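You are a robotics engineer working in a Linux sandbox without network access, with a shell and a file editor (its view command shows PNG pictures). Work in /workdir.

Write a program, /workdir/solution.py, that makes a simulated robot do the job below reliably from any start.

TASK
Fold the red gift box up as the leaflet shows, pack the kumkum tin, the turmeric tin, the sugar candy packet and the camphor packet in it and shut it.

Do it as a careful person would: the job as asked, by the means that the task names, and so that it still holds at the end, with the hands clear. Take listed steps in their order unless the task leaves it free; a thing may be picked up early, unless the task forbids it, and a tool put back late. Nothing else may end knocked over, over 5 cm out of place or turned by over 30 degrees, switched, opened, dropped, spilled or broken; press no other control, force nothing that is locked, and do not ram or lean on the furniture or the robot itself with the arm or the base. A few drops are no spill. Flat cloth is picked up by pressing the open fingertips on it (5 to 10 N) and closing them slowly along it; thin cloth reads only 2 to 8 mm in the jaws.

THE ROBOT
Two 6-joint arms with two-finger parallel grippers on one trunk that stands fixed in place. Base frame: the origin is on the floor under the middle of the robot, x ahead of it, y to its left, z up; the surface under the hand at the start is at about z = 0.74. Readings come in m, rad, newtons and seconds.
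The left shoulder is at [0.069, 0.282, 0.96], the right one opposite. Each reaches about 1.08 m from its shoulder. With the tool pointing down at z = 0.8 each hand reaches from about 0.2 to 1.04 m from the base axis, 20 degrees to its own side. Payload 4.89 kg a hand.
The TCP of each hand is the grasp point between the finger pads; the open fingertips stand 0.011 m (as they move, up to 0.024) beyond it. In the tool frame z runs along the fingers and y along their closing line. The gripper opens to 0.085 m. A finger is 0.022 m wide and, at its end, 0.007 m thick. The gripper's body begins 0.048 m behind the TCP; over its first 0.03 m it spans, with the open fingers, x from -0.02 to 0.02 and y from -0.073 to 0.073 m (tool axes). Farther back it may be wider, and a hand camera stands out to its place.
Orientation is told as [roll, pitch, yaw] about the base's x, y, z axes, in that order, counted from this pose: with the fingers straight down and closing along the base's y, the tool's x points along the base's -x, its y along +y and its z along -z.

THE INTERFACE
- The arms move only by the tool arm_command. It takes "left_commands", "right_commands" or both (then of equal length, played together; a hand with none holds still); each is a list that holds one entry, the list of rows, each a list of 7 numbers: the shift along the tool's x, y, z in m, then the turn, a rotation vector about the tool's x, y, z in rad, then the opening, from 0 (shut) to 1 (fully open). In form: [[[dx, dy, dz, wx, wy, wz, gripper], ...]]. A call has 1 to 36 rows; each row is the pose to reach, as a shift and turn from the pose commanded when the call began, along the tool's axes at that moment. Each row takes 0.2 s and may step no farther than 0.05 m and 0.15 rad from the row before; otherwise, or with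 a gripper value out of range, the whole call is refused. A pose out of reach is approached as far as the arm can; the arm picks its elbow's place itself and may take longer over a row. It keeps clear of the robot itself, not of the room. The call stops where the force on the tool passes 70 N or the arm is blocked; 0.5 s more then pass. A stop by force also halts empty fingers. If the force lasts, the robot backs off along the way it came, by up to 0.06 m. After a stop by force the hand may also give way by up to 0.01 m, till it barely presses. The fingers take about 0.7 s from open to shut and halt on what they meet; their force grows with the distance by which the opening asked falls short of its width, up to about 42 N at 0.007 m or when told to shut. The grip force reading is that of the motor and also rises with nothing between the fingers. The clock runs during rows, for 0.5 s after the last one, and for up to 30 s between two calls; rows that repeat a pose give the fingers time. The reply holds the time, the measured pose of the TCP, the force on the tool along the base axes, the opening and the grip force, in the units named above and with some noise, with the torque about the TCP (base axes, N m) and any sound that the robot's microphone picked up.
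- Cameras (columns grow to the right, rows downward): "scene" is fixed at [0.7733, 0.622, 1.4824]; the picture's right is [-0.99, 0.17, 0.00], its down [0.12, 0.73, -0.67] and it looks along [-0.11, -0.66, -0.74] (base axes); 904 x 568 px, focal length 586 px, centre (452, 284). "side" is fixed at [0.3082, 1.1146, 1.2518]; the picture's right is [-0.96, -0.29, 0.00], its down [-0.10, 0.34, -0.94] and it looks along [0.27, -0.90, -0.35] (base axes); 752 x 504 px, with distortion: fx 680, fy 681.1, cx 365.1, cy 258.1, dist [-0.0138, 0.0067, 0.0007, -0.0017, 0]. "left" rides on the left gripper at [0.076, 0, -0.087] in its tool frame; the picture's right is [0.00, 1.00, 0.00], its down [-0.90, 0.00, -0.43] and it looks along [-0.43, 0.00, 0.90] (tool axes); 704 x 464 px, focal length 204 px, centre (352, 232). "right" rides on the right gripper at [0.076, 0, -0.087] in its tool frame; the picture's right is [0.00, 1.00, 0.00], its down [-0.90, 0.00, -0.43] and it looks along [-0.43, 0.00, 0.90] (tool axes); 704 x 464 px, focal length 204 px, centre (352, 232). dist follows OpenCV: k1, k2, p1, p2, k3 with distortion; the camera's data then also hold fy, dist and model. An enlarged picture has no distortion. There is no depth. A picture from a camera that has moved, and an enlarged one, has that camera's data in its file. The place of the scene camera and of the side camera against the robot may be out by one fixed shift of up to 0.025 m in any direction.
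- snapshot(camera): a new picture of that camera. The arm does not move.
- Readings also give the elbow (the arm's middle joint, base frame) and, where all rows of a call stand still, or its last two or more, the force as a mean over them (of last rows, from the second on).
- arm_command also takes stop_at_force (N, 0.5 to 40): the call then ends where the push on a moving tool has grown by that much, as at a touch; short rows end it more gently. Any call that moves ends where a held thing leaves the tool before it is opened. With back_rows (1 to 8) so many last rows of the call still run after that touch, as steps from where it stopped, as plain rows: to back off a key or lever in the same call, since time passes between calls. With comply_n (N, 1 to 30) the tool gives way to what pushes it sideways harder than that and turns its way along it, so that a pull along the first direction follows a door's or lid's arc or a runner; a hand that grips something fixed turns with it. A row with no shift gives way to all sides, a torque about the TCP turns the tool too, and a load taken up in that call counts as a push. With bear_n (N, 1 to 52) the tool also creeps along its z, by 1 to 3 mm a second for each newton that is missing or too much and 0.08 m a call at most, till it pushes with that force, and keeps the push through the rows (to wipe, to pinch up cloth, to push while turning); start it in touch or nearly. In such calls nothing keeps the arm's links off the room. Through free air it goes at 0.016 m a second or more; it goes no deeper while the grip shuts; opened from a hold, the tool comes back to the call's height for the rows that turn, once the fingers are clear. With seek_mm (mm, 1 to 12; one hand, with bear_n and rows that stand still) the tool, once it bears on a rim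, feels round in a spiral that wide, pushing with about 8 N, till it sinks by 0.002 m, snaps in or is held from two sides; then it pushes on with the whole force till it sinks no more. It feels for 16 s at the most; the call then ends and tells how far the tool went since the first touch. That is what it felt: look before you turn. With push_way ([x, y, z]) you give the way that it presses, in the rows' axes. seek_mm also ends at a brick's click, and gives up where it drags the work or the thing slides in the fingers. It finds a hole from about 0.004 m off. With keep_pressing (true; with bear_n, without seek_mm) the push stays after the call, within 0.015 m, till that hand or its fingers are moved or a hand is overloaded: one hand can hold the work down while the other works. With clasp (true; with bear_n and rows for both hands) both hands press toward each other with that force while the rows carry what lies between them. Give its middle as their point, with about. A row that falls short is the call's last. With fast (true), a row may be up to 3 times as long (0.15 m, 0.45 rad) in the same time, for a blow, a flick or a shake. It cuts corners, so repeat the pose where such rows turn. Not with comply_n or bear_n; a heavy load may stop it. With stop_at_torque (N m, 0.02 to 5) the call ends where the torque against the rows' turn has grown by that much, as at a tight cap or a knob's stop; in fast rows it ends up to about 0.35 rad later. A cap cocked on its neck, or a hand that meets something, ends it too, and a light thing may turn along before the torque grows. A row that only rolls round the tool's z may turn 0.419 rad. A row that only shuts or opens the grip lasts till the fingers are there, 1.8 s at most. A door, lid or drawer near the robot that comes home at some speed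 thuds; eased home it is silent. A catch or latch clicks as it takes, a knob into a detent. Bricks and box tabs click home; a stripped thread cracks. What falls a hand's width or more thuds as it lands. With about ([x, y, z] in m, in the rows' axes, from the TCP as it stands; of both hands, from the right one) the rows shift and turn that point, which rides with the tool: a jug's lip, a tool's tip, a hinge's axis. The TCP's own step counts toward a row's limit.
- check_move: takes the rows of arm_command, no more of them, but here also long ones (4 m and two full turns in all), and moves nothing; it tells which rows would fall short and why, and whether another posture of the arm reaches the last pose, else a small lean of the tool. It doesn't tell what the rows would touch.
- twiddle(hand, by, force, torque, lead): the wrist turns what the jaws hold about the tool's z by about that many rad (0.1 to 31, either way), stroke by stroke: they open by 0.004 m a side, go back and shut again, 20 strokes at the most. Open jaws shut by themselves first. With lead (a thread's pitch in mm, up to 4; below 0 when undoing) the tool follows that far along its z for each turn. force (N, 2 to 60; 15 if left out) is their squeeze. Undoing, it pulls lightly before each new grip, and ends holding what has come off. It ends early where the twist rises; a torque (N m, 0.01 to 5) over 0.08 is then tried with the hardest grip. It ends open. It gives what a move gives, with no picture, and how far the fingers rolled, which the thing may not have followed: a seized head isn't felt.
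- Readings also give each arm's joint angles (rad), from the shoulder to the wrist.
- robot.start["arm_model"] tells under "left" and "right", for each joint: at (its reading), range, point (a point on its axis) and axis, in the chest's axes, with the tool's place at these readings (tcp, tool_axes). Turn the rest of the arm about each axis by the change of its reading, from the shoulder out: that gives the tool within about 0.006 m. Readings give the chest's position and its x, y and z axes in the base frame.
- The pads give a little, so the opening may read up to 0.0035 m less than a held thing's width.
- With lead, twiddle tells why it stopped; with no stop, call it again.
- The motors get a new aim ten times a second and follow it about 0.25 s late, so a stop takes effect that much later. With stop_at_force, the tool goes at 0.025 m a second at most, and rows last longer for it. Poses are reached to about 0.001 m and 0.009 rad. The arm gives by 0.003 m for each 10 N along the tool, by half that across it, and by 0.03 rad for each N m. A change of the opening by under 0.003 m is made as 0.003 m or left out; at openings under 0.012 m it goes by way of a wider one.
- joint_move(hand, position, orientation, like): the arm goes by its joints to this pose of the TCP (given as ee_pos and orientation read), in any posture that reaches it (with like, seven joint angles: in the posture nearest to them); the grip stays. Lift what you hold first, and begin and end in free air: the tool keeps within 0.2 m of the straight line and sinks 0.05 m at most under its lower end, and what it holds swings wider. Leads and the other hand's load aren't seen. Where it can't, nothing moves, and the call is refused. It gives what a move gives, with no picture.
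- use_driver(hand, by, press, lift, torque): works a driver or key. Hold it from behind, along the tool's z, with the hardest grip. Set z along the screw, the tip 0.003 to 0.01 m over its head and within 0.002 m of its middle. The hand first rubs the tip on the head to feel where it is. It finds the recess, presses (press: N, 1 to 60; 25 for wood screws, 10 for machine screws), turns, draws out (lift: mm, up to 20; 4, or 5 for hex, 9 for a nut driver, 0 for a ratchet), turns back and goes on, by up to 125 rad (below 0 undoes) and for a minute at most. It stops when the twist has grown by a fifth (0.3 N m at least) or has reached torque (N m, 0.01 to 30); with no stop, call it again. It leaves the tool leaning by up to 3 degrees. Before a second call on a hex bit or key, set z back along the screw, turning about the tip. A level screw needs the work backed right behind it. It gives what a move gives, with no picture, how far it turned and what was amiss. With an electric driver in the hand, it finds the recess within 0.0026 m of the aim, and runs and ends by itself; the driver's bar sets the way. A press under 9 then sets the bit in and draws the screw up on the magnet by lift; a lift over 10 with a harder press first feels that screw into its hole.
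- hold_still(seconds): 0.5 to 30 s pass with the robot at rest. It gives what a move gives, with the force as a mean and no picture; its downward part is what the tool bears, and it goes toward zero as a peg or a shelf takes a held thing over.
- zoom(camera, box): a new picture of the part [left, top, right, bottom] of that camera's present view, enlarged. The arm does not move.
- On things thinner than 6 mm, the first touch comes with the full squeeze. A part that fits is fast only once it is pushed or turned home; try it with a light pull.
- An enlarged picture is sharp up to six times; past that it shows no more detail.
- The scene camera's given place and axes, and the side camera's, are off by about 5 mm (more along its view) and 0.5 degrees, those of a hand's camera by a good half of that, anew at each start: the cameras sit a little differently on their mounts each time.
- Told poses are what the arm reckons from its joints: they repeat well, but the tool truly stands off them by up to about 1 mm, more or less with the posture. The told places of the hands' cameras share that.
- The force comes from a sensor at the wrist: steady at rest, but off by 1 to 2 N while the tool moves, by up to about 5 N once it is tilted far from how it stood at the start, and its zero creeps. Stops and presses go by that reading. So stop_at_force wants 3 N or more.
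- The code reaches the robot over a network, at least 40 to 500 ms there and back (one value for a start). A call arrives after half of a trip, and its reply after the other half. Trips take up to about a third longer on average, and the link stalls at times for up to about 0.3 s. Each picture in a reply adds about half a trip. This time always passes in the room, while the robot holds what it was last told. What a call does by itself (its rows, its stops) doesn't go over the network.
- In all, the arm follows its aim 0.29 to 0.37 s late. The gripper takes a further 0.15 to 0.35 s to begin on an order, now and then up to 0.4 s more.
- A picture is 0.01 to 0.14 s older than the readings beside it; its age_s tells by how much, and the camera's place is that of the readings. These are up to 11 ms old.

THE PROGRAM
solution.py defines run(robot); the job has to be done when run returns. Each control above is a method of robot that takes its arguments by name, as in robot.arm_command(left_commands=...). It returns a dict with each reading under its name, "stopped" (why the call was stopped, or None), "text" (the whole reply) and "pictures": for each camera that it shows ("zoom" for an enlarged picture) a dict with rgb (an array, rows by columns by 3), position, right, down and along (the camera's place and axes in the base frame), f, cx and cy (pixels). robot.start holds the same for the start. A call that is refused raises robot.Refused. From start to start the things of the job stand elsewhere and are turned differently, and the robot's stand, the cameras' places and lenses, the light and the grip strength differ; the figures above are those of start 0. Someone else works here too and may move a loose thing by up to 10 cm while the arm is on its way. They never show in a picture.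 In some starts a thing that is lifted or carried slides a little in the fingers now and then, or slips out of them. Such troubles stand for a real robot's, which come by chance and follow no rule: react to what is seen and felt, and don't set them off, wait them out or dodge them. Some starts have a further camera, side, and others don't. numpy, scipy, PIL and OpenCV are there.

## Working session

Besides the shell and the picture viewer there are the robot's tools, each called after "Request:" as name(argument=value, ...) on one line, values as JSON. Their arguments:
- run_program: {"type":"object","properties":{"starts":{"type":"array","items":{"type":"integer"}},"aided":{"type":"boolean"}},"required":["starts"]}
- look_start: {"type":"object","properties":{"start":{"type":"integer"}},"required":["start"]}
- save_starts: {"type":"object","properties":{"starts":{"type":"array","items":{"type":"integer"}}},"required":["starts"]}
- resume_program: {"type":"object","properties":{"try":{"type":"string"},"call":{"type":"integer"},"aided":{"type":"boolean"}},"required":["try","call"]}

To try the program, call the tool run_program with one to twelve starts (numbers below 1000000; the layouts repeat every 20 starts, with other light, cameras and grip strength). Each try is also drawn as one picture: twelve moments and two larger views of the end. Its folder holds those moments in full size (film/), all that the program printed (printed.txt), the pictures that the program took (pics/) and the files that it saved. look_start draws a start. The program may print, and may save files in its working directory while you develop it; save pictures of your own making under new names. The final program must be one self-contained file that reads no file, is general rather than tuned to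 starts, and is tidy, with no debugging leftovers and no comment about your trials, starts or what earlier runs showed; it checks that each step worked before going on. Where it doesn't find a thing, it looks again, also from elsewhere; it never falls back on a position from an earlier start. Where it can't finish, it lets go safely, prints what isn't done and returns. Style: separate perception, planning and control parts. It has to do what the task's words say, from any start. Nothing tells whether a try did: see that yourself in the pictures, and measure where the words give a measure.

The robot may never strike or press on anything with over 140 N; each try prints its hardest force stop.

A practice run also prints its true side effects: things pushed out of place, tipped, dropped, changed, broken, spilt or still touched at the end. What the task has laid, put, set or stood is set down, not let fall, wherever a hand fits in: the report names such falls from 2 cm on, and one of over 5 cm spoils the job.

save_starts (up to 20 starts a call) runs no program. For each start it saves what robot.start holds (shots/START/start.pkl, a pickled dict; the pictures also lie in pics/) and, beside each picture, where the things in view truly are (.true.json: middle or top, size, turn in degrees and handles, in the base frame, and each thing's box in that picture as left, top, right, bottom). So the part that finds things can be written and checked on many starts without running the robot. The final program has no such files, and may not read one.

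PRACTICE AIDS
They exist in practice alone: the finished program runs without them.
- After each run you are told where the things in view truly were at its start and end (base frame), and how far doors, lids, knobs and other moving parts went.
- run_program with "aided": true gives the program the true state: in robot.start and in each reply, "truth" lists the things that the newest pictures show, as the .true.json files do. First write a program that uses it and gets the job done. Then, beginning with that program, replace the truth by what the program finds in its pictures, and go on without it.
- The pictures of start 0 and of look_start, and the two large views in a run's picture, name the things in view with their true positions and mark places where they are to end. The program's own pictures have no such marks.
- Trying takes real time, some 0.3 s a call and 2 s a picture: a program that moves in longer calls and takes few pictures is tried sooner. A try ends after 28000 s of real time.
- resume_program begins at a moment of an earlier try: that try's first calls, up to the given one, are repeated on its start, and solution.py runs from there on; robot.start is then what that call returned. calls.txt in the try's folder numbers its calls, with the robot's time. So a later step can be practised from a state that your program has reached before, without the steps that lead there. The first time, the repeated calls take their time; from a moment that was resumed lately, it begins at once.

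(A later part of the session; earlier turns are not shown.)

Request:
run_program(starts=[7,12,6,18], aided=true)

```text
start 7: the program ran to its end; ended at 15 s after 16 calls; force stops 0; side effects: none; picture: runs/042_start7/film.png
truly, at the start (base frame, m): red gift box middle [0.515, -0.124, 0.741], turned -135.0 degrees; kumkum tin middle [0.736, 0.232, 0.752], turned 122.0 degrees; red gift box inside top [0.518, -0.127, 0.743], turned -135.0 degrees; turmeric tin middle [0.658, 0.36, 0.752], turned 105.0 degrees; sugar candy packet middle [0.523, -0.383, 0.752], turned 142.0 degrees; camphor packet middle [0.624, -0.425, 0.751], turned 100.0 degrees; red gift box right lid wing middle [0.56, -0.315, 0.741], turned to 0.0 degrees (shut 90.0, open 0.0); red gift box right back ear middle [0.491, -0.263, 0.741], turned to 0.0 degrees (shut 90.0, open 0.0); red gift box lid middle [0.632, -0.242, 0.741], turned to -0.0 degrees (shut 90.0, open 0.0); red gift box back wall middle [0.574, -0.184, 0.741], turned to -0.0 degrees (shut 90.0, open 0.0); red gift box left front ear middle [0.538, 0.016, 0.741], turned to -0.0 degrees (shut 90.0, open 0.0); red gift box tuck flap middle [0.687, -0.298, 0.741], turned to -0.0 degrees (shut 90.0, open 0.0); red gift box right outer wall middle [0.429, -0.209, 0.741], turned to -0.0 degrees (shut 90.0, open 0.0); red gift box right wall top middle [0.407, -0.23, 0.741], turned to 0.0 degrees (shut 90.0, open 0.0); red gift box right inner wall middle [0.385, -0.252, 0.741], turned to 0.0 degrees (shut 90.0, open 0.0); red gift box left inner wall middle [0.644, 0.004, 0.741], turned to 0.0 degrees (shut 90.0, open 0.0)
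truly, at the end (base frame, m): red gift box middle [0.515, -0.124, 0.741], turned -135.0 degrees; kumkum tin middle [0.736, 0.232, 0.752], turned 122.0 degrees; red gift box inside top [0.518, -0.127, 0.743], turned -135.0 degrees; turmeric tin middle [0.658, 0.36, 0.752], turned 105.0 degrees; sugar candy packet middle [0.523, -0.383, 0.752], turned 142.0 degrees; camphor packet middle [0.624, -0.425, 0.751], turned 100.0 degrees; red gift box right lid wing middle [0.56, -0.315, 0.741], turned to 0.0 degrees (shut 90.0, open 0.0); red gift box tuck flap middle [0.687, -0.298, 0.741], turned to -0.0 degrees (shut 90.0, open 0.0); red gift box lid middle [0.632, -0.242, 0.741], turned to -0.0 degrees (shut 90.0, open 0.0); red gift box right back ear middle [0.491, -0.263, 0.741], turned to 0.0 degrees (shut 90.0, open 0.0); red gift box back wall middle [0.574, -0.184, 0.741], turned to -0.0 degrees (shut 90.0, open 0.0); red gift box right wall top middle [0.407, -0.23, 0.741], turned to 0.0 degrees (shut 90.0, open 0.0); red gift box right inner wall middle [0.385, -0.252, 0.741], turned to 0.0 degrees (shut 90.0, open 0.0); red gift box right outer wall middle [0.429, -0.209, 0.741], turned to -0.0 degrees (shut 90.0, open 0.0); red gift box left lid wing middle [0.705, -0.171, 0.741], turned to 0.0 degrees (shut 90.0, open 0.0); red gift box left back ear middle [0.655, -0.102, 0.741], turned to 0.0 degrees (shut 90.0, open 0.0)
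truly, parts that move: red gift box right lid wing turns from 90 (shut) to 0 (open) degrees: 0 at the start, 0 to 0 on the way, 0 at the end; red gift box right back ear turns from 90 (shut) to 0 (open) degrees: 0 at the start, 0 to 0 on the way, 0 at the end; red gift box lid turns from 90 (shut) to 0 (open) degrees: -0 at the start, -0 to -0 on the way, -0 at the end; red gift box back wall turns from 90 (shut) to 0 (open) degrees: -0 at the start, -0 to -0 on the way, -0 at the end; red gift box left front ear turns from 90 (shut) to 0 (open) degrees: -0 at the start, -0 to -0 on the way, -0 at the end; red gift box tuck flap turns from 90 (shut) to 0 (open) degrees: -0 at the start, -0 to -0 on the way, -0 at the end; red gift box right outer wall turns from 90 (shut) to 0 (open) degrees: -0 at the start, -0 to -0 on the way, -0 at the end; red gift box right wall top turns from 90 (shut) to 0 (open) degrees: 0 at the start, 0 to 0 on the way, 0 at the end
wall 236.25625109672546
0.79 0.92 err 0.0 -0.3 -0.3 [-2.7  3.2  3.4 -0.1  0.  -0.1 -2.7  1.8 -3.4 -0.3 -0.1 -0. ]
[7] 11s hover l:[-386.6 -116.7  110.5] e0.5/0.3 F[ 1.4 -0.2 -0.5] w85 r:[199.2 167.2 110.3] e0.7/0.3 F[-0.2  0.4  0.5] w85 box([0.515, -0.124, 0.741], -135.0, 0) 
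[12] 14s hover l:[-422.1 -262.2  109.9] e0.2/0.3 F[ 1.6 -0.2 -0.3] w85 r:[157.4 268.2 109.5] e0.8/0.3 F[-0.2  0.3  0.2] w85 
wall 24.06414294242859

start 12: the program ran to its end; ended at 18 s after 16 calls; force stops 0; side effects: none; picture: runs/042_start12/film.png
truly, at the start (base frame, m): red gift box middle [0.714, 0.033, 0.741], turned 64.0 degrees; kumkum tin middle [0.961, 0.236, 0.752], turned -112.0 degrees; red gift box inside top [0.71, 0.035, 0.743], turned 64.0 degrees; turmeric tin middle [0.683, 0.284, 0.752], turned -8.0 degrees; sugar candy packet middle [0.879, -0.391, 0.752], turned -152.0 degrees; camphor packet middle [0.653, -0.37, 0.751], turned 19.0 degrees; red gift box right lid wing middle [0.608, 0.199, 0.741], turned to 0.0 degrees (shut 90.0, open 0.0); red gift box right back ear middle [0.69, 0.173, 0.741], turned to 0.0 degrees (shut 90.0, open 0.0); red gift box lid middle [0.564, 0.107, 0.741], turned to -0.0 degrees (shut 90.0, open 0.0); red gift box tuck flap middle [0.494, 0.142, 0.741], turned to -0.0 degrees (shut 90.0, open 0.0); red gift box back wall middle [0.638, 0.071, 0.741], turned to -0.0 degrees (shut 90.0, open 0.0); red gift box right wall top middle [0.781, 0.169, 0.741], turned to 0.0 degrees (shut 90.0, open 0.0); red gift box right inner wall middle [0.794, 0.197, 0.741], turned to 0.0 degrees (shut 90.0, open 0.0); red gift box right outer wall middle [0.767, 0.142, 0.741], turned to -0.0 degrees (shut 90.0, open 0.0); red gift box left lid wing middle [0.518, 0.016, 0.741], turned to 0.0 degrees (shut 90.0, open 0.0); red gift box right front ear middle [0.838, 0.1, 0.741], turned to -0.0 degrees (shut 90.0, open 0.0)
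truly, at the end (base frame, m): red gift box middle [0.714, 0.033, 0.741], turned 64.0 degrees; kumkum tin middle [0.961, 0.236, 0.752], turned -112.0 degrees; red gift box inside top [0.71, 0.035, 0.743], turned 64.0 degrees; turmeric tin middle [0.683, 0.284, 0.752], turned -8.0 degrees; sugar candy packet middle [0.879, -0.391, 0.752], turned -152.0 degrees; camphor packet middle [0.653, -0.37, 0.751], turned 19.0 degrees; red gift box right lid wing middle [0.608, 0.199, 0.741], turned to 0.0 degrees (shut 90.0, open 0.0); red gift box right back ear middle [0.69, 0.173, 0.741], turned to 0.0 degrees (shut 90.0, open 0.0); red gift box right inner wall middle [0.794, 0.197, 0.741], turned to 0.0 degrees (shut 90.0, open 0.0); red gift box right wall top middle [0.781, 0.169, 0.741], turned to 0.0 degrees (shut 90.0, open 0.0); red gift box right outer wall middle [0.767, 0.142, 0.741], turned to -0.0 degrees (shut 90.0, open 0.0); red gift box lid middle [0.564, 0.107, 0.741], turned to -0.0 degrees (shut 90.0, open 0.0); red gift box tuck flap middle [0.494, 0.142, 0.741], turned to -0.0 degrees (shut 90.0, open 0.0); red gift box back wall middle [0.638, 0.071, 0.741], turned to -0.0 degrees (shut 90.0, open 0.0); red gift box left inner wall middle [0.633, -0.13, 0.741], turned to 0.0 degrees (shut 90.0, open 0.0); red gift box right front ear middle [0.838, 0.1, 0.741], turned to -0.0 degrees (shut 90.0, open 0.0)
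truly, parts that move: red gift box right lid wing turns from 90 (shut) to 0 (open) degrees: 0 at the start, 0 to 0 on the way, 0 at the end; red gift box right back ear turns from 90 (shut) to 0 (open) degrees: 0 at the start, 0 to 0 on the way, 0 at the end; red gift box lid turns from 90 (shut) to 0 (open) degrees: -0 at the start, -0 to -0 on the way, -0 at the end; red gift box tuck flap turns from 90 (shut) to 0 (open) degrees: -0 at the start, -0 to -0 on the way, -0 at the end; red gift box back wall turns from 90 (shut) to 0 (open) degrees: -0 at the start, -0 to -0 on the way, -0 at the end; red gift box right wall top turns from 90 (shut) to 0 (open) degrees: 0 at the start, 0 to 0 on the way, 0 at the end; red gift box right inner wall turns from 90 (shut) to 0 (open) degrees: 0 at the start, 0 to 0 on the way, 0 at the end; red gift box right outer wall turns from 90 (shut) to 0 (open) degrees: -0 at the start, -0 to -0 on the way, -0 at the end
wall 237.34723162651062
0.80 0.92 err 1.5 0.3 -0.4 [-0.2  0.2  0.9  0.2 -0.1  0.3 -3.1 -0.6 -6.5 -0.   0.  -0.2]
[7] 12s hover l:[ 277.8 -106.1  110.3] e0.4/0.1 F[ 0.7 -2.   0.8] w85 r:[-321.8 -307.2  109.8] e0.2/0.3 F[-1.5 -0.1  0.1] w85 box([0.714, 0.033, 0.741], 64.0, 0) 
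[12] 17s hover l:[198.7 165.1 110.1] e0.3/0.1 F[ 1.1 -1.8  0.5] w85 r:[-401.9  -94.7  109.7] e0.4/0.3 F[-1.5 -0.  -0. ] w85 
wall 29.038922548294067

start 6: the program ran to its end; ended at 17 s after 16 calls; force stops 0; side effects: none; picture: runs/042_start6/film.png
truly, at the start (base frame, m): red gift box middle [0.587, 0.009, 0.741], turned -66.0 degrees; kumkum tin middle [0.641, 0.237, 0.752], turned 110.0 degrees; red gift box inside top [0.59, 0.01, 0.743], turned -66.0 degrees; turmeric tin middle [0.717, 0.255, 0.752], turned 84.0 degrees; sugar candy packet middle [0.559, -0.338, 0.752], turned 21.0 degrees; camphor packet middle [0.706, -0.316, 0.751], turned 95.0 degrees; red gift box left lid wing middle [0.699, 0.169, 0.741], turned to 0.0 degrees (shut 90.0, open 0.0); red gift box left back ear middle [0.616, 0.147, 0.741], turned to 0.0 degrees (shut 90.0, open 0.0); red gift box right inner wall middle [0.66, -0.158, 0.741], turned to 0.0 degrees (shut 90.0, open 0.0); red gift box tuck flap middle [0.811, 0.107, 0.741], turned to -0.0 degrees (shut 90.0, open 0.0); red gift box left inner wall middle [0.514, 0.176, 0.741], turned to 0.0 degrees (shut 90.0, open 0.0); red gift box lid middle [0.739, 0.075, 0.741], turned to -0.0 degrees (shut 90.0, open 0.0); red gift box left wall top middle [0.526, 0.148, 0.741], turned to 0.0 degrees (shut 90.0, open 0.0); red gift box right wall top middle [0.647, -0.13, 0.741], turned to 0.0 degrees (shut 90.0, open 0.0); red gift box left outer wall middle [0.538, 0.12, 0.741], turned to -0.0 degrees (shut 90.0, open 0.0); red gift box back wall middle [0.664, 0.042, 0.741], turned to -0.0 degrees (shut 90.0, open 0.0)
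truly, at the end (base frame, m): red gift box middle [0.587, 0.009, 0.741], turned -66.0 degrees; kumkum tin middle [0.641, 0.237, 0.752], turned 110.0 degrees; red gift box inside top [0.59, 0.01, 0.743], turned -66.0 degrees; turmeric tin middle [0.717, 0.255, 0.752], turned 84.0 degrees; sugar candy packet middle [0.559, -0.338, 0.752], turned 21.0 degrees; camphor packet middle [0.706, -0.316, 0.751], turned 95.0 degrees; red gift box left lid wing middle [0.699, 0.169, 0.741], turned to 0.0 degrees (shut 90.0, open 0.0); red gift box left back ear middle [0.616, 0.147, 0.741], turned to 0.0 degrees (shut 90.0, open 0.0); red gift box right inner wall middle [0.66, -0.158, 0.741], turned to 0.0 degrees (shut 90.0, open 0.0); red gift box right wall top middle [0.647, -0.13, 0.741], turned to 0.0 degrees (shut 90.0, open 0.0); red gift box left inner wall middle [0.514, 0.176, 0.741], turned to 0.0 degrees (shut 90.0, open 0.0); red gift box lid middle [0.739, 0.075, 0.741], turned to -0.0 degrees (shut 90.0, open 0.0); red gift box left wall top middle [0.526, 0.148, 0.741], turned to 0.0 degrees (shut 90.0, open 0.0); red gift box tuck flap middle [0.811, 0.107, 0.741], turned to -0.0 degrees (shut 90.0, open 0.0); red gift box left outer wall middle [0.538, 0.12, 0.741], turned to -0.0 degrees (shut 90.0, open 0.0); red gift box back wall middle [0.664, 0.042, 0.741], turned to -0.0 degrees (shut 90.0, open 0.0)
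truly, parts that move: red gift box left lid wing turns from 90 (shut) to 0 (open) degrees: 0 at the start, 0 to 0 on the way, 0 at the end; red gift box left back ear turns from 90 (shut) to 0 (open) degrees: 0 at the start, 0 to 0 on the way, 0 at the end; red gift box right inner wall turns from 90 (shut) to 0 (open) degrees: 0 at the start, 0 to 0 on the way, 0 at the end; red gift box tuck flap turns from 90 (shut) to 0 (open) degrees: -0 at the start, -0 to -0 on the way, -0 at the end; red gift box left inner wall turns from 90 (shut) to 0 (open) degrees: 0 at the start, 0 to 0 on the way, 0 at the end; red gift box lid turns from 90 (shut) to 0 (open) degrees: -0 at the start, -0 to -0 on the way, -0 at the end; red gift box left wall top turns from 90 (shut) to 0 (open) degrees: 0 at the start, 0 to 0 on the way, 0 at the end; red gift box right wall top turns from 90 (shut) to 0 (open) degrees: 0 at the start, 0 to 0 on the way, 0 at the end
wall 236.55352139472961
0.75 0.88 err 0.1 -1.0 -0.6 [-0.1  2.6  3.2 -0.1  0.1 -0.  -1.   2.7 -1.8 -0.   0.   0.3]
[7] 12s hover l:[-198.6  114.3  110.3] e0.5/0.2 F[ 0.3 -0.1 -0.2] w85 r:[ 294.  -194.4  109.7] e0.7/0.2 F[-0.5  0.2 -0.5] w85 box([0.587, 0.009, 0.741], -66.0, 0) 
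[12] 16s hover l:[-183.8  191.4  110.1] e0.3/0.2 F[ 0.3 -0.7 -0.2] w85 r:[332.7 -51.4 110.5] e0.8/0.2 F[-0.2  0.7 -1.4] w85 
wall 26.657347679138184

start 18: the program ran to its end; ended at 15 s after 16 calls; force stops 0; side effects: none; picture: runs/042_start18/film.png
truly, at the start (base frame, m): red gift box middle [0.545, -0.032, 0.741], turned -76.0 degrees; kumkum tin middle [0.457, 0.24, 0.752], turned 39.0 degrees; red gift box inside top [0.549, -0.031, 0.743], turned -76.0 degrees; turmeric tin middle [0.604, 0.233, 0.752], turned -176.0 degrees; sugar candy packet middle [0.589, -0.44, 0.752], turned -90.0 degrees; camphor packet middle [0.506, -0.415, 0.751], turned 2.0 degrees; red gift box left lid wing middle [0.682, 0.108, 0.741], turned to 0.0 degrees (shut 90.0, open 0.0); red gift box left back ear middle [0.597, 0.099, 0.741], turned to 0.0 degrees (shut 90.0, open 0.0); red gift box left inner wall middle [0.5, 0.144, 0.741], turned to 0.0 degrees (shut 90.0, open 0.0); red gift box left wall top middle [0.508, 0.115, 0.741], turned to 0.0 degrees (shut 90.0, open 0.0); red gift box left outer wall middle [0.515, 0.085, 0.741], turned to -0.0 degrees (shut 90.0, open 0.0); red gift box lid middle [0.706, 0.009, 0.741], turned to -0.0 degrees (shut 90.0, open 0.0); red gift box back wall middle [0.626, -0.012, 0.741], turned to -0.0 degrees (shut 90.0, open 0.0); red gift box tuck flap middle [0.782, 0.028, 0.741], turned to -0.0 degrees (shut 90.0, open 0.0); red gift box right inner wall middle [0.589, -0.209, 0.741], turned to 0.0 degrees (shut 90.0, open 0.0); red gift box left front ear middle [0.436, 0.059, 0.741], turned to -0.0 degrees (shut 90.0, open 0.0)
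truly, at the end (base frame, m): red gift box middle [0.545, -0.032, 0.741], turned -76.0 degrees; kumkum tin middle [0.457, 0.24, 0.752], turned 39.0 degrees; red gift box inside top [0.549, -0.031, 0.743], turned -76.0 degrees; turmeric tin middle [0.604, 0.233, 0.752], turned -176.0 degrees; sugar candy packet middle [0.589, -0.44, 0.752], turned -90.0 degrees; camphor packet middle [0.506, -0.415, 0.751], turned 2.0 degrees; red gift box left inner wall middle [0.5, 0.144, 0.741], turned to 0.0 degrees (shut 90.0, open 0.0); red gift box left wall top middle [0.508, 0.115, 0.741], turned to 0.0 degrees (shut 90.0, open 0.0); red gift box left back ear middle [0.597, 0.099, 0.741], turned to 0.0 degrees (shut 90.0, open 0.0); red gift box left outer wall middle [0.515, 0.085, 0.741], turned to -0.0 degrees (shut 90.0, open 0.0); red gift box left lid wing middle [0.682, 0.108, 0.741], turned to 0.0 degrees (shut 90.0, open 0.0); red gift box left front ear middle [0.436, 0.059, 0.741], turned to -0.0 degrees (shut 90.0, open 0.0); red gift box right inner wall middle [0.589, -0.209, 0.741], turned to 0.0 degrees (shut 90.0, open 0.0); red gift box back wall middle [0.626, -0.012, 0.741], turned to -0.0 degrees (shut 90.0, open 0.0); red gift box right front ear middle [0.492, -0.164, 0.741], turned to -0.0 degrees (shut 90.0, open 0.0); red gift box right wall top middle [0.582, -0.179, 0.741], turned to 0.0 degrees (shut 90.0, open 0.0)
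truly, parts that move: red gift box left lid wing turns from 90 (shut) to 0 (open) degrees: 0 at the start, 0 to 0 on the way, 0 at the end; red gift box left back ear turns from 90 (shut) to 0 (open) degrees: 0 at the start, 0 to 0 on the way, 0 at the end; red gift box left inner wall turns from 90 (shut) to 0 (open) degrees: 0 at the start, 0 to 0 on the way, 0 at the end; red gift box left wall top turns from 90 (shut) to 0 (open) degrees: 0 at the start, 0 to 0 on the way, 0 at the end; red gift box left outer wall turns from 90 (shut) to 0 (open) degrees: -0 at the start, -0 to -0 on the way, -0 at the end; red gift box lid turns from 90 (shut) to 0 (open) degrees: -0 at the start, -0 to -0 on the way, -0 at the end; red gift box back wall turns from 90 (shut) to 0 (open) degrees: -0 at the start, -0 to -0 on the way, -0 at the end; red gift box tuck flap turns from 90 (shut) to 0 (open) degrees: -0 at the start, -0 to -0 on the way, -0 at the end
wall 237.54885053634644
0.75 0.86 err -1.4 -0.0 0.3 [-0.3  0.3 -1.1  0.1 -0.2 -0.   0.4  0.5  2.6  0.   0.1 -0.2]
[7] 12s hover l:[-292.5  -48.3  110.2] e0.4/0.2 F[-1.8 -0.3  1. ] w85 r:[399.7 -85.1 110.1] e0.4/0.2 F[ 0.  -0.3  1. ] w85 box([0.545, -0.032, 0.741], -76.0, 0) 
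[12] 15s hover l:[-249.9   92.3  109.6] e0.5/0.2 F[-1.8  0.2  0.5] w85 r:[ 354.7 -159.7  110. ] e0.3/0.2 F[ 0.3 -0.4  1. ] w85 
wall 26.21503186225891
```

```bash
cd /workdir; ls -d runs/04*; ls runs/042*/pics
```

```text
runs/040_start19
runs/041_start19
runs/042_start12
runs/042_start18
runs/042_start6
runs/042_start7
runs/042_start12/pics:
000_left.json
000_left.png
000_right.json
000_right.png
000_scene.json
000_scene.png
000_side.json
000_side.png
002_left.json
002_left.png
003_right.json
003_right.png
006_left.json
006_left.png
007_right.json
007_right.png
010_left.json
010_left.png
011_zoom.json
011_zoom.png
012_right.json
012_right.png
013_zoom.json
013_zoom.png
015_left.json
015_left.png
016_zoom.json
016_zoom.png
017_right.json
017_right.png
019_zoom.json
019_zoom.png

runs/042_start18/pics:
000_left.json
000_left.png
000_right.json
000_right.png
000_scene.json
000_scene.png
000_side.json
000_side.png
002_left.json
002_left.png
003_right.json
003_right.png
006_left.json
006_left.png
007_right.json
007_right.png
010_left.json
010_left.png
011_zoom.json
011_zoom.png
012_right.json
012_right.png
013_zoom.json
013_zoom.png
015_left.json
015_left.png
016_zoom.json
016_zoom.png
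017_right.json
017_right.png
018_zoom.json
018_zoom.png

runs/042_start6/pics:
000_left.json
000_left.png
000_right.json
000_right.png
000_scene.json
000_scene.png
000_side.json
000_side.png
002_left.json
002_left.png
003_right.json
003_right.png
006_left.json
006_left.png
007_right.json
007_right.png
010_left.json
010_left.png
011_zoom.json
011_zoom.png
012_right.json
012_right.png
013_zoom.json
013_zoom.png
015_left.json
015_left.png
016_zoom.json
016_zoom.png
017_right.json
017_right.png
018_zoom.json
018_zoom.png

runs/042_start7/pics:
000_left.json
000_left.png
000_right.json
000_right.png
000_scene.json
000_scene.png
000_side.json
000_side.png
002_left.json
002_left.png
003_right.json
003_right.png
006_left.json
006_left.png
007_right.json
007_right.png
010_left.json
010_left.png
011_zoom.json
011_zoom.png
012_right.json
012_right.png
013_zoom.json
013_zoom.png
015_left.json
015_left.png
016_zoom.json
016_zoom.png
017_right.json
017_right.png
018_zoom.json
018_zoom.png
```

```bash
cd /workdir; python3 - <<'EOF'
import cv2, numpy as np, glob
rows=[]
for s,fs in ((6,('002_left','006_left','010_left','011_zoom')),(18,('003_right','007_right','012_right','011_zoom')),(12,('002_left','006_left','010_left','011_zoom')),(6,('015_left','016_zoom','017_right','018_zoom'))):
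    rows.append(np.hstack([cv2.resize(cv2.imread(f'runs/042_start{s}/pics/{f}.png'),(352,232),interpolation=cv2.INTER_AREA) for f in fs]))
cv2.imwrite('tmp/a.png',np.vstack(rows)); print(cv2.imread('runs/042_start6/pics/011_zoom.png').shape)
EOF
cat runs/042_start6/pics/011_zoom.json; ls runs/042_start6
```

```text
(464, 704, 3)
{"position": [0.5068, 0.2375, 0.915], "right": [0.0024, 1.0, -0.0003], "down": [0.7033, -0.0015, 0.7109], "along": [0.7109, -0.0019, -0.7033], "f": 1051.1, "cx": 354.6, "cy": 339.9, "age_s": 0.096}calls.txt
film
film.png
keys.json
pics
printed.txt
solution.py
texts.txt
```

View /workdir/tmp/a.png

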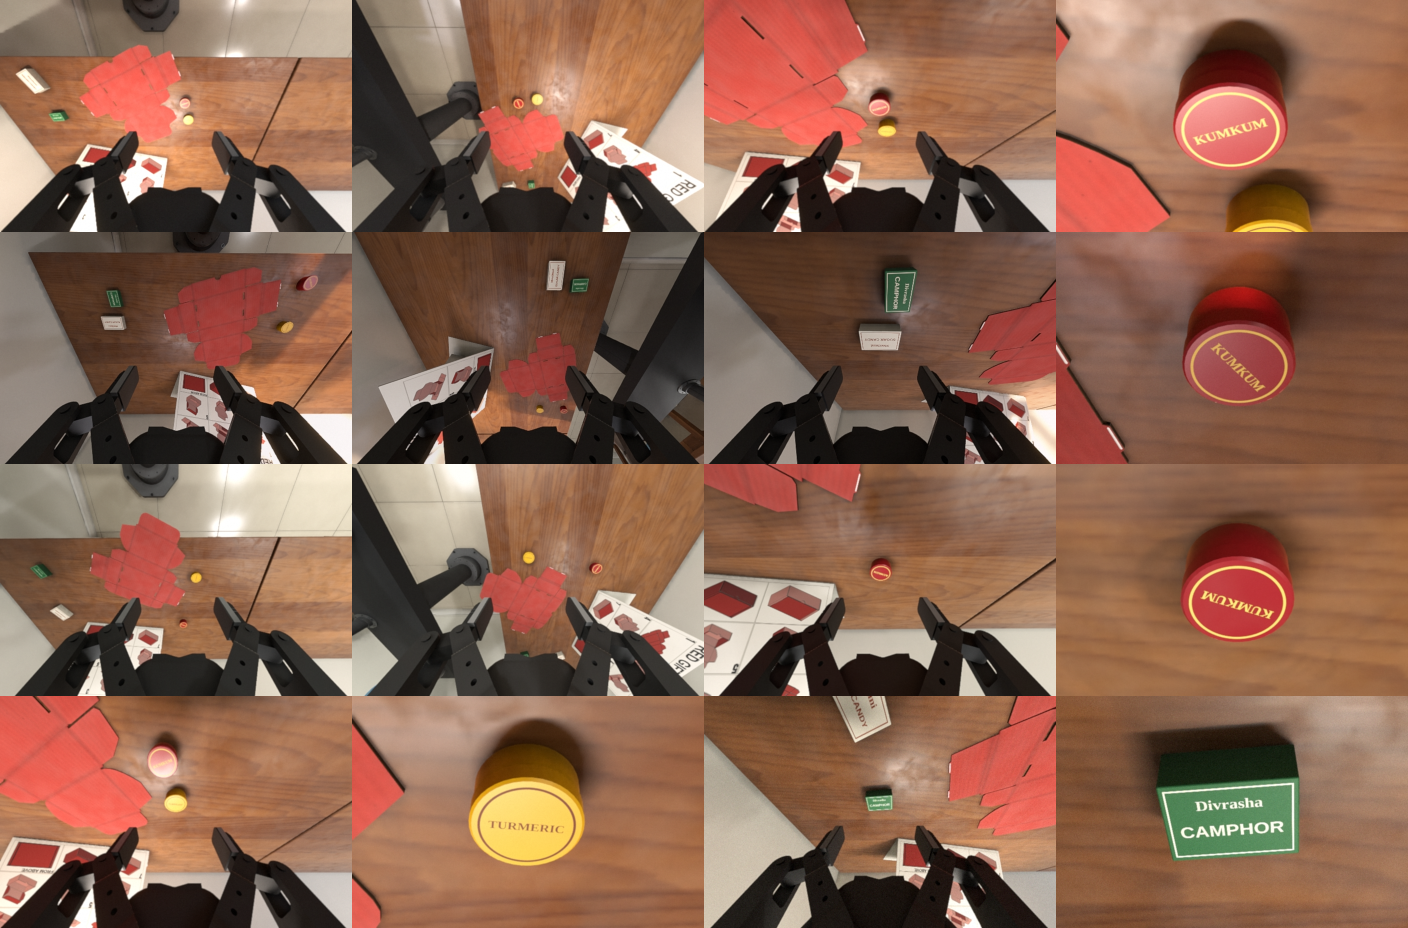

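```bash
cd /workdir; for r in 030 031 033 034; do echo == $r; cut -c1-190 runs/${r}_start19/printed.txt; done
```

```text
== 030
[11] 23s a144 l:[-9.5 14.9  1.2] e8.4 F[-0.5  1.6 19.2] w0 r:[ 23.4 -27.1  30.6] e4.6 F[ 0.8 -9.4  2.4] w0 box([0.528, -0.018, 0.741], -88.0, 0) f=139 rfe=-8 lo=1 lfe=-8
[12] 24s a150 l:[-9.5 14.   1.2] e8.4 F[-0.5  1.8 19.4] w0 r:[ 23.3 -26.   28.4] e5.9 F[  1.1 -12.2   5.9] w0 box([0.529, -0.018, 0.741], -88.0, 0) f=143 rfe=-17 lfe=-17
[13] 26s a156 l:[-9.5 14.   1.2] e8.4 F[-0.2  2.  19.2] w0 r:[ 23.3 -24.   26. ] e7.1 F[ -0.6 -12.5  10.1] w0 f=147 rfe=-28 lfe=-28
[14] 27s a162 l:[-9.5 14.1  1.2] e8.5 F[-0.3  1.9 19.5] w0 r:[ 23.4 -21.8  22.8] e7.7 F[ -0.9 -10.8  11.8] w0 f=153 rfe=-49 lfe=-49
[15] 29s a168 l:[-9.5 14.1  1.2] e8.5 F[-0.4  2.4 18.5] w0 r:[ 23.3 -20.1  20. ] e8.9 F[  0.  -11.1  17.8] w0 f=158 rfe=-68 lfe=-68
[16] 33s held r:[ 23.4 -20.   20. ] e8.9 F[ -0.2 -10.8  17.5] w0 rfe=-70 lfe=-70
[17] 35s off l:[-9.5 14.3  1.2] e8.5 F[-0.7  2.5 19.4] w0 r:[  22.5 -108.6  103.4] e2.9 F[ 0.3 -0.3 -1.8] w0 f=93 rfe=-38 lfe=-38
== 031
[20] 43s hold l:[ -0.  -20.    1.5] e8.5 F[-2.3 -2.8 20.5] w0 r:[-20.4 277.8   2.3] e6.4 F[ 0.7 -1.4  7.9] w61 box([0.528, -0.018, 0.741], -88.0, 0) f=93 lfe=-38 rfe=-38
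[21] 45s in r:[-20.2 270.2   2.7] e5.1 F[-1.2  9.4  1. ] w60 
[22] 48s A r:[-19.8 264.1  49.9] e5.4 F[-1.5  7.9  0.1] w60 b=6 lid=8 tuck=2
[23] 50s swap r:[ 44.3 264.6  24.5] e6.4 F[ 1.5  2.8 -0.3] w61 
[24] 53s a70 r:[ 40.4 131.3 185.2] e3.4 F[-1.7  1.2 -0.7] w60 b=59 lid=13 tuck=4
[25] 55s back r:[ 34.3 242.3  84.7] e4.7 F[-0.4  1.9  1.5] w60 b=28 lid=2 tuck=2
[27] 60s hold2 l:[-138.9  -14.     1.5] e6.6 F[ 2.  -4.1 20.7] w0 box([0.524, -0.017, 0.742], -88.0, 0) 
[28] 63s a130 r:[ 30.6 -62.8 150.4] e2.0 F[-1.1  0.9  0.5] w60 lt=1 lid=10
[29] 66s slid r:[ 2.4 32.9 38.2] e1.8 F[0.1 1.9 3.6] w61 box([0.524, -0.017, 0.741], -88.0, 0) b=127 lid=0
[30] 68s a145 r:[ 2.5 27.1 31.1] e3.0 F[1.2 5.6 6.5] w60 box([0.523, -0.017, 0.741], -88.0, 0) b=139 lbe=-6 rbe=-6
[31] 70s a160 r:[ 2.4 24.5 27.8] e10.3 F[ 1.3 10.1 19.7] w62 b=144 lbe=-14 rbe=-14
[32] 72s a169 r:[ 1.5 22.  24.3] e13.3 F[ 2.4  8.4 27.7] w62 b=150 lbe=-31 rbe=-31
[33] 76s held r:[ 1.9 19.4 19.8] e8.4 F[ 2.3  5.5 23.1] w61 b=157 lbe=-61 rbe=-61 lid=-9
STOP 34 stopped in row 3 (right hand): the held thing left the tool; the commanded pose is now the measured one
[35] 81s off l:[-139.1  -12.7    1.5] e6.6 F[-0.1  1.4 20.3] w0 r:[201.3 124.6  91.4] e0.6 F[-0.3  0.7  0. ] w0 box([0.523, -0.017, 0.742], -88.0, 0) b=92 lbe=-28 rbe=-28 lid=0
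[37] 89s e1 r:[62.9 44.8 24.9] e0.3 F[-0.9 -2.9 -0.2] w0 b=78 rbe=161
[39] 93s off r:[176.2  34.2  40.2] e0.5 F[-2.5 -0.7 -0.9] w0 rbe=90
[40] 98s e-1 r:[  37.9 -118.4   24.9] e0.3 F[-0.9  0.8  0.3] w0 box([0.582, 0.005, 0.742], -64.0, 0) f=90 rfe=-108
[42] 102s off r:[ 141.9 -158.1   40.2] e0.8 F[-2.7  0.8  0.3] w0 box([0.583, 0.005, 0.742], -63.0, 0) rfe=-59
== 033
[38] 89s e-1 20 r:[121.  -59.9  16.7] e0.6/0.2 F[-2.5 -1.7 -1.1] w0 box([0.523, -0.017, 0.742], -88.0, 0) lt=1 lfe=-37 lbe=-28 rbe=-28 f=93 b=92 rfe=16
[39] 92s e-1 r:[ 60.2 -30.9  16.8] e0.4/0.1 F[-1.   0.4 -0.3] w0 f=87 rfe=157
[41] 96s off r:[174.5 -29.   29.7] e0.7/0.3 F[-2.2 -0.5 -0.7] w0 rfe=87
[43] 100s e1 20 r:[121.   59.4  17.2] e0.4/0.2 F[-2.4  0.7 -0.7] w0 rbe=18
[44] 103s e1 r:[60.  31.1 17.2] e0.5/0.2 F[-0.3 -1.7 -1.2] w0 rbe=155 b=85
[46] 108s off r:[174.1  28.8  29.6] e1.0/0.3 F[-2.3 -0.4 -0.9] w0 rbe=86
[48] 116s hold r:[46.9 -4.5  4. ] e8.1/0.2 F[ 0.9 -3.9 19.6] w0 box([0.523, -0.017, 0.741], -88.0, 0) 
[51] 122s e-1 20 l:[-121.2  -59.7   16.3] e0.8/0.3 F[-0.4 -1.1  0.9] w0 lfe=18
[52] 125s e-1 l:[-60.7 -31.6  15.9] e1.2/0.4 F[-1.6  0.8  0.9] w0 lfe=158 f=88
[54] 129s off l:[-174.6  -28.8   29.5] e0.7/0.4 F[-0.2  0.1  1.4] w0 lfe=88 f=87
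[56] 133s e1 20 l:[-121.5   58.4   16.2] e0.8/0.2 F[-0.3  1.7  1. ] w0 box([0.524, -0.017, 0.741], -88.0, 0) lbe=23
[57] 136s e1 l:[-60.4  30.3  16.3] e0.7/0.3 F[-1.8 -1.3  2.3] w0 lbe=153
[59] 140s off l:[-175.4   27.3   29.4] e0.8/0.2 F[-0.2 -0.2  0.8] w0 lbe=85
[60] 143s sq1 l:[-69.4  67.3  35.7] e0.7/0.4 F[-0.   2.5  0.6] w0 b=92
[61] 145s off l:[-174.7   88.1   35.6] e1.0/0.3 F[-0.1 -0.3  0.5] w0 
[62] 148s sq-1 l:[-69.1 -69.4  35. ] e1.4/0.2 F[-0.6 -0.9  1.9] w0 f=90
[63] 150s off l:[-174.7  -92.2   35.5] e1.3/0.2 F[-1.  -0.1  1.1] w0 
== 034
[66] 158s touch l:[-218.3   16.3    0.9] e2.9/0.1 F[-0.8 -0.6  9.3] w44 box([0.524, -0.017, 0.741], -88.0, 0) rfe=87 rbe=86 f=90 b=92 lt=1 lfe=88
[67] 160s in l:[-207.7   16.4    1.1] e1.9/0.3 F[-5.4  0.6  5.1] w44 
[68] 163s A l:[-202.8   16.2   30.7] e1.8/0.7 F[-6.1  0.2  1.6] w44 li=8 lt=9 lo=7
[69] 165s swap l:[-205.   -32.1    7.7] e1.0/0.2 F[-0.5 -1.6  0. ] w44 li=7 lt=7 lo=9
[70] 169s a90 l:[-94.5 -44.3 100. ] e1.0/0.5 F[-1.2 -0.4  0.2] w44 b=89 lfe=89 lo=85
[71] 170s t0 l:[-105.6    2.1   93.6] e0.5/0.3 F[-1.2  0.2  1. ] w44 li=4 lt=5 lo=87
[72] 175s t1 l:[-98.6  -4.   93.2] e1.0/0.3 F[-0.9 -0.1  1. ] w53 li=3 lt=4 lo=88
[73] 177s over-55 l:[-67.   -4.1  93.2] e0.6/0.3 F[-2.3  0.6  1.9] w53 li=13 lt=25 lo=90 lbe=90
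[74] 178s over-25 l:[-51.9  -4.1  76.6] e0.3/0.2 F[-2.   0.1  2.4] w53 lt=56
[75] 180s over5 l:[-46.7  -4.3  54.7] e0.4/0.2 F[-0.7  0.9  2.3] w53 li=10 lt=89
[76] 182s roll20 l:[-48.4  -4.1  44.6] e0.5/0.3 F[-0.5  0.6  2.9] w50 lt=99
STOP 77 stopped in row 5 (left hand): the held thing left the tool; the commanded pose is now the measured one
[78] 186s roll50 l:[-58.8  -4.1  27.1] e0.7/0.2 F[1.3 1.1 1.5] w36 li=40
[79] 189s roll70 l:[-70.4  -3.7  20.4] e1.7/0.4 F[2.8 1.  3.6] w24 li=58
[80] 191s roll80 l:[-75.2  -3.6  20.2] e4.5/1.1 F[6.5 0.3 5.8] w23 li=63 lt=97 lo=89
[81] 193s roll85 l:[-77.2  -3.6  20.1] e5.9/1.8 F[10.5 -1.   8.8] w22 li=65 lt=96
[82] 194s roll90 l:[-80.4  -3.7  20.5] e6.7/2.0 F[11.3 -1.9 10.2] w20 li=80 lt=85
```

```bash
cd /workdir; ls; ls dev; wc -l dev/*.py; cat dev/core.py
```

```text
__pycache__
dev
pics
runs
shots
solution.py
start0
tmp
core.py
dbg.py
e1.py
e2.py
e3.py
e4.py
e5.py
f1.py
f10.py
f11.py
f12.py
f13.py
f14.py
f15.py
f2.py
f3.py
f4.py
f4b.py
f5.py
f6.py
f7.py
f8.py
f9.py
g1.py
geo.py
last.sh
lib.py
mk.sh
p2.py
p3.py
paths.py
rect.py
see.py
steps.py
  180 dev/core.py
   59 dev/dbg.py
   27 dev/e1.py
   24 dev/e2.py
   16 dev/e3.py
   17 dev/e4.py
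   18 dev/e5.py
   32 dev/f1.py
    9 dev/f10.py
   22 dev/f11.py
   19 dev/f12.py
   22 dev/f13.py
   18 dev/f14.py
   16 dev/f15.py
   27 dev/f2.py
   15 dev/f3.py
   27 dev/f4.py
   33 dev/f4b.py
   12 dev/f5.py
   10 dev/f6.py
   38 dev/f7.py
    9 dev/f8.py
    5 dev/f9.py
   17 dev/g1.py
  101 dev/geo.py
  105 dev/lib.py
   11 dev/p2.py
    8 dev/p3.py
   21 dev/paths.py
   17 dev/rect.py
  233 dev/see.py
   30 dev/steps.py
 1198 total
import math
import re
from typing import NamedTuple

import cv2
import numpy as np
from scipy.spatial.transform import Rotation

TABLE = 740.0
STROKE = 85.4
HANDS = ("left", "right")
DOWN = np.diag([-1.0, 1.0, -1.0])


def sin(a):
    return math.sin(math.radians(a))


def cos(a):
    return math.cos(math.radians(a))


def turn2(a):
    return np.array([[cos(a), -sin(a)], [sin(a), cos(a)]])


def wrap(a, period=360.0):
    return (a + period / 2) % period - period / 2


def spin(*degrees):
    return Rotation.from_rotvec(np.radians(degrees)).as_matrix()


def finger_reach(w):
    """How far the finger ends stand beyond the TCP at opening w."""
    return 9.7 + math.sqrt(57.5 ** 2 - (w / 2 - 5.7) ** 2) - 44.0


class Key(NamedTuple):
    """A hand pose. The point (ox, oy) of the finger ends, in tool axes, is at (x, y, z); the camera
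    is on the side of azimuth cam; the hand leans lx, ly degrees toward +x, +y and is w open."""
    x: float
    y: float
    z: float
    cam: float = -90.0
    lx: float = 0.0
    ly: float = 0.0
    w: float = 0.0
    ox: float = 0.0
    oy: float = 0.0

    def but(self, **changes):
        return self._replace(**changes)

    def moved(self, x=0.0, y=0.0, z=0.0):
        return self._replace(x=self.x + x, y=self.y + y, z=self.z + z)

    def axes(self):
        return spin(-self.ly, self.lx, 0) @ spin(0, 0, self.cam + 180) @ DOWN

    def tcp(self):
        return np.array(self[:3]) - self.axes() @ [self.ox, self.oy, finger_reach(self.w)]

    def on_lowest_corner(self):
        rise = self.axes()[2]
        return self._replace(ox=-11 * float(np.clip(rise[0] * 30, -1, 1)),
                             oy=-(self.w / 2 + 6) * float(np.clip(rise[1] * 30, -1, 1)))


class Frame(NamedTuple):
    """A level frame on the table; with side = -1 its x is mirrored."""
    x: float
    y: float
    yaw: float
    side: int = 1

    def mirrored(self, side):
        return self._replace(side=side)

    def point(self, x, y):
        return np.array([self.x, self.y]) + turn2(self.yaw) @ [x * self.side, y]

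    def local(self, p):
        return (np.asarray(p)[..., :2] - [self.x, self.y]) @ turn2(self.yaw) * [self.side, 1]

    def key(self, k):
        lx, ly = turn2(self.yaw) @ [k.lx * self.side, k.ly]
        cam = k.cam if self.side > 0 else -180 - k.cam
        return Key(*self.point(k.x, k.y), k.z + TABLE, cam + self.yaw, lx, ly, k.w, k.ox, k.oy * self.side)

    def keys(self, *keys):
        return [self.key(k) for k in keys]


class Trouble(Exception):
    pass


class Arms:
    """Moves the hands through keys (base frame) and keeps the newest readings."""

    def __init__(self, robot):
        self.robot = robot
        self.reply = robot.start
        self.key = {}
        for hand in HANDS:
            self.key[hand] = Key(0, 0, 0, -180, w=min(STROKE, self.width(hand)))
            self.key[hand] = self.measured(hand)

    def width(self, hand):
        return 1000 * self.reply[hand + "_grip_width"]

    def force(self, hand):
        return np.array(self.reply.get(hand + "_mean force", self.reply[hand + "_force"]))

    def measured(self, hand):
        """The hand's pose as read, told like its present key."""
        like = self.key[hand]
        axes = Rotation.from_euler("xyz", self.reply[hand + "_orientation"]).as_matrix() @ DOWN
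        up = -axes[:, 2]
        level = math.hypot(up[0], up[1])
        lx, ly = up[:2] / max(level, 1e-9) * math.degrees(math.atan2(level, up[2]))
        side = spin(-ly, lx, 0).T @ axes[:, 0]
        cam = like.cam + wrap(math.degrees(math.atan2(side[1], side[0])) - like.cam)
        tip = 1000 * np.array(self.reply[hand + "_ee_pos"]) + axes @ [like.ox, like.oy, finger_reach(like.w)]
        return Key(*tip, cam, lx, ly, like.w, like.ox, like.oy)

    def _steps(self, start, keys, step, turn):
        out = []
        for end in keys:
            a, b = np.array(start, float), np.array(end, float)
            swing = 1.05 * np.linalg.norm(b[3:6] - a[3:6])
            shift = np.linalg.norm(b[:3] - a[:3])
            reach = shift + np.linalg.norm(b[7:] - a[7:]) + swing * 0.8
            n = max(1, math.ceil(max(shift / step, swing / turn, reach / 46) - 1e-6))
            out += [Key(*(a + (b - a) * i / n)) for i in range(1, n + 1)]
            start = end
        return out

    def _play(self, steps, options):
        rows = {}
        for hand, keys in steps.items():
            origin, axes = self.key[hand].tcp(), self.key[hand].axes()
            rows[hand + "_commands"] = [[
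                [*(axes.T @ (k.tcp() - origin) / 1000).tolist(),
                 *Rotation.from_matrix(axes.T @ k.axes()).as_rotvec().tolist(),
                 float(np.clip(k.w / STROKE, 0, 1))] for k in keys]]
        self.reply = self.robot.arm_command(**rows, **options)
        stopped = self.reply["stopped"]
        if not stopped:
            self.key.update({hand: keys[-1] for hand, keys in steps.items()})
            return None, len(next(iter(steps.values())))
        row = re.search(r"row (\d+)", stopped)
        done = int(row.group(1)) if row else len(next(iter(steps.values())))
        self.key.update({hand: keys[min(done, len(keys)) - 1] for hand, keys in steps.items()})
        for hand in HANDS if "measured one" in stopped else steps:
            self.key[hand] = self.measured(hand)
        return stopped, done

    def move(self, paths, step=45.0, turn=8.3, carrying=False, **options):
        """Plays the hands' lists of keys together; returns why it stopped, or None."""
        steps = {hand: self._steps(self.key[hand], keys, step, turn) for hand, keys in paths.items()}
        while any(steps.values()):
            count = min(36, max(map(len, steps.values())))
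            aims = {hand: (steps.get(hand) or [self.key[hand]])[-1] for hand in HANDS}
            stopped, done = self._play({hand: (keys + [aims[hand]] * count)[:count]
                                        for hand, keys in steps.items()}, options)
            steps = {hand: keys[done:] for hand, keys in steps.items()}
            if stopped and (carrying or "left the tool" not in stopped):
                return stopped
            if stopped:
                # Card that slides off the fingers counts as a lost load: go on, the other hand too.
                for hand in HANDS:
                    rest = steps.get(hand) or [aims[hand]]
                    steps[hand] = self._steps(self.key[hand], rest[:1], step, turn) + rest[1:]
        return None

    def wait(self, seconds):
        self.reply = self.robot.hold_still(seconds=seconds)
```

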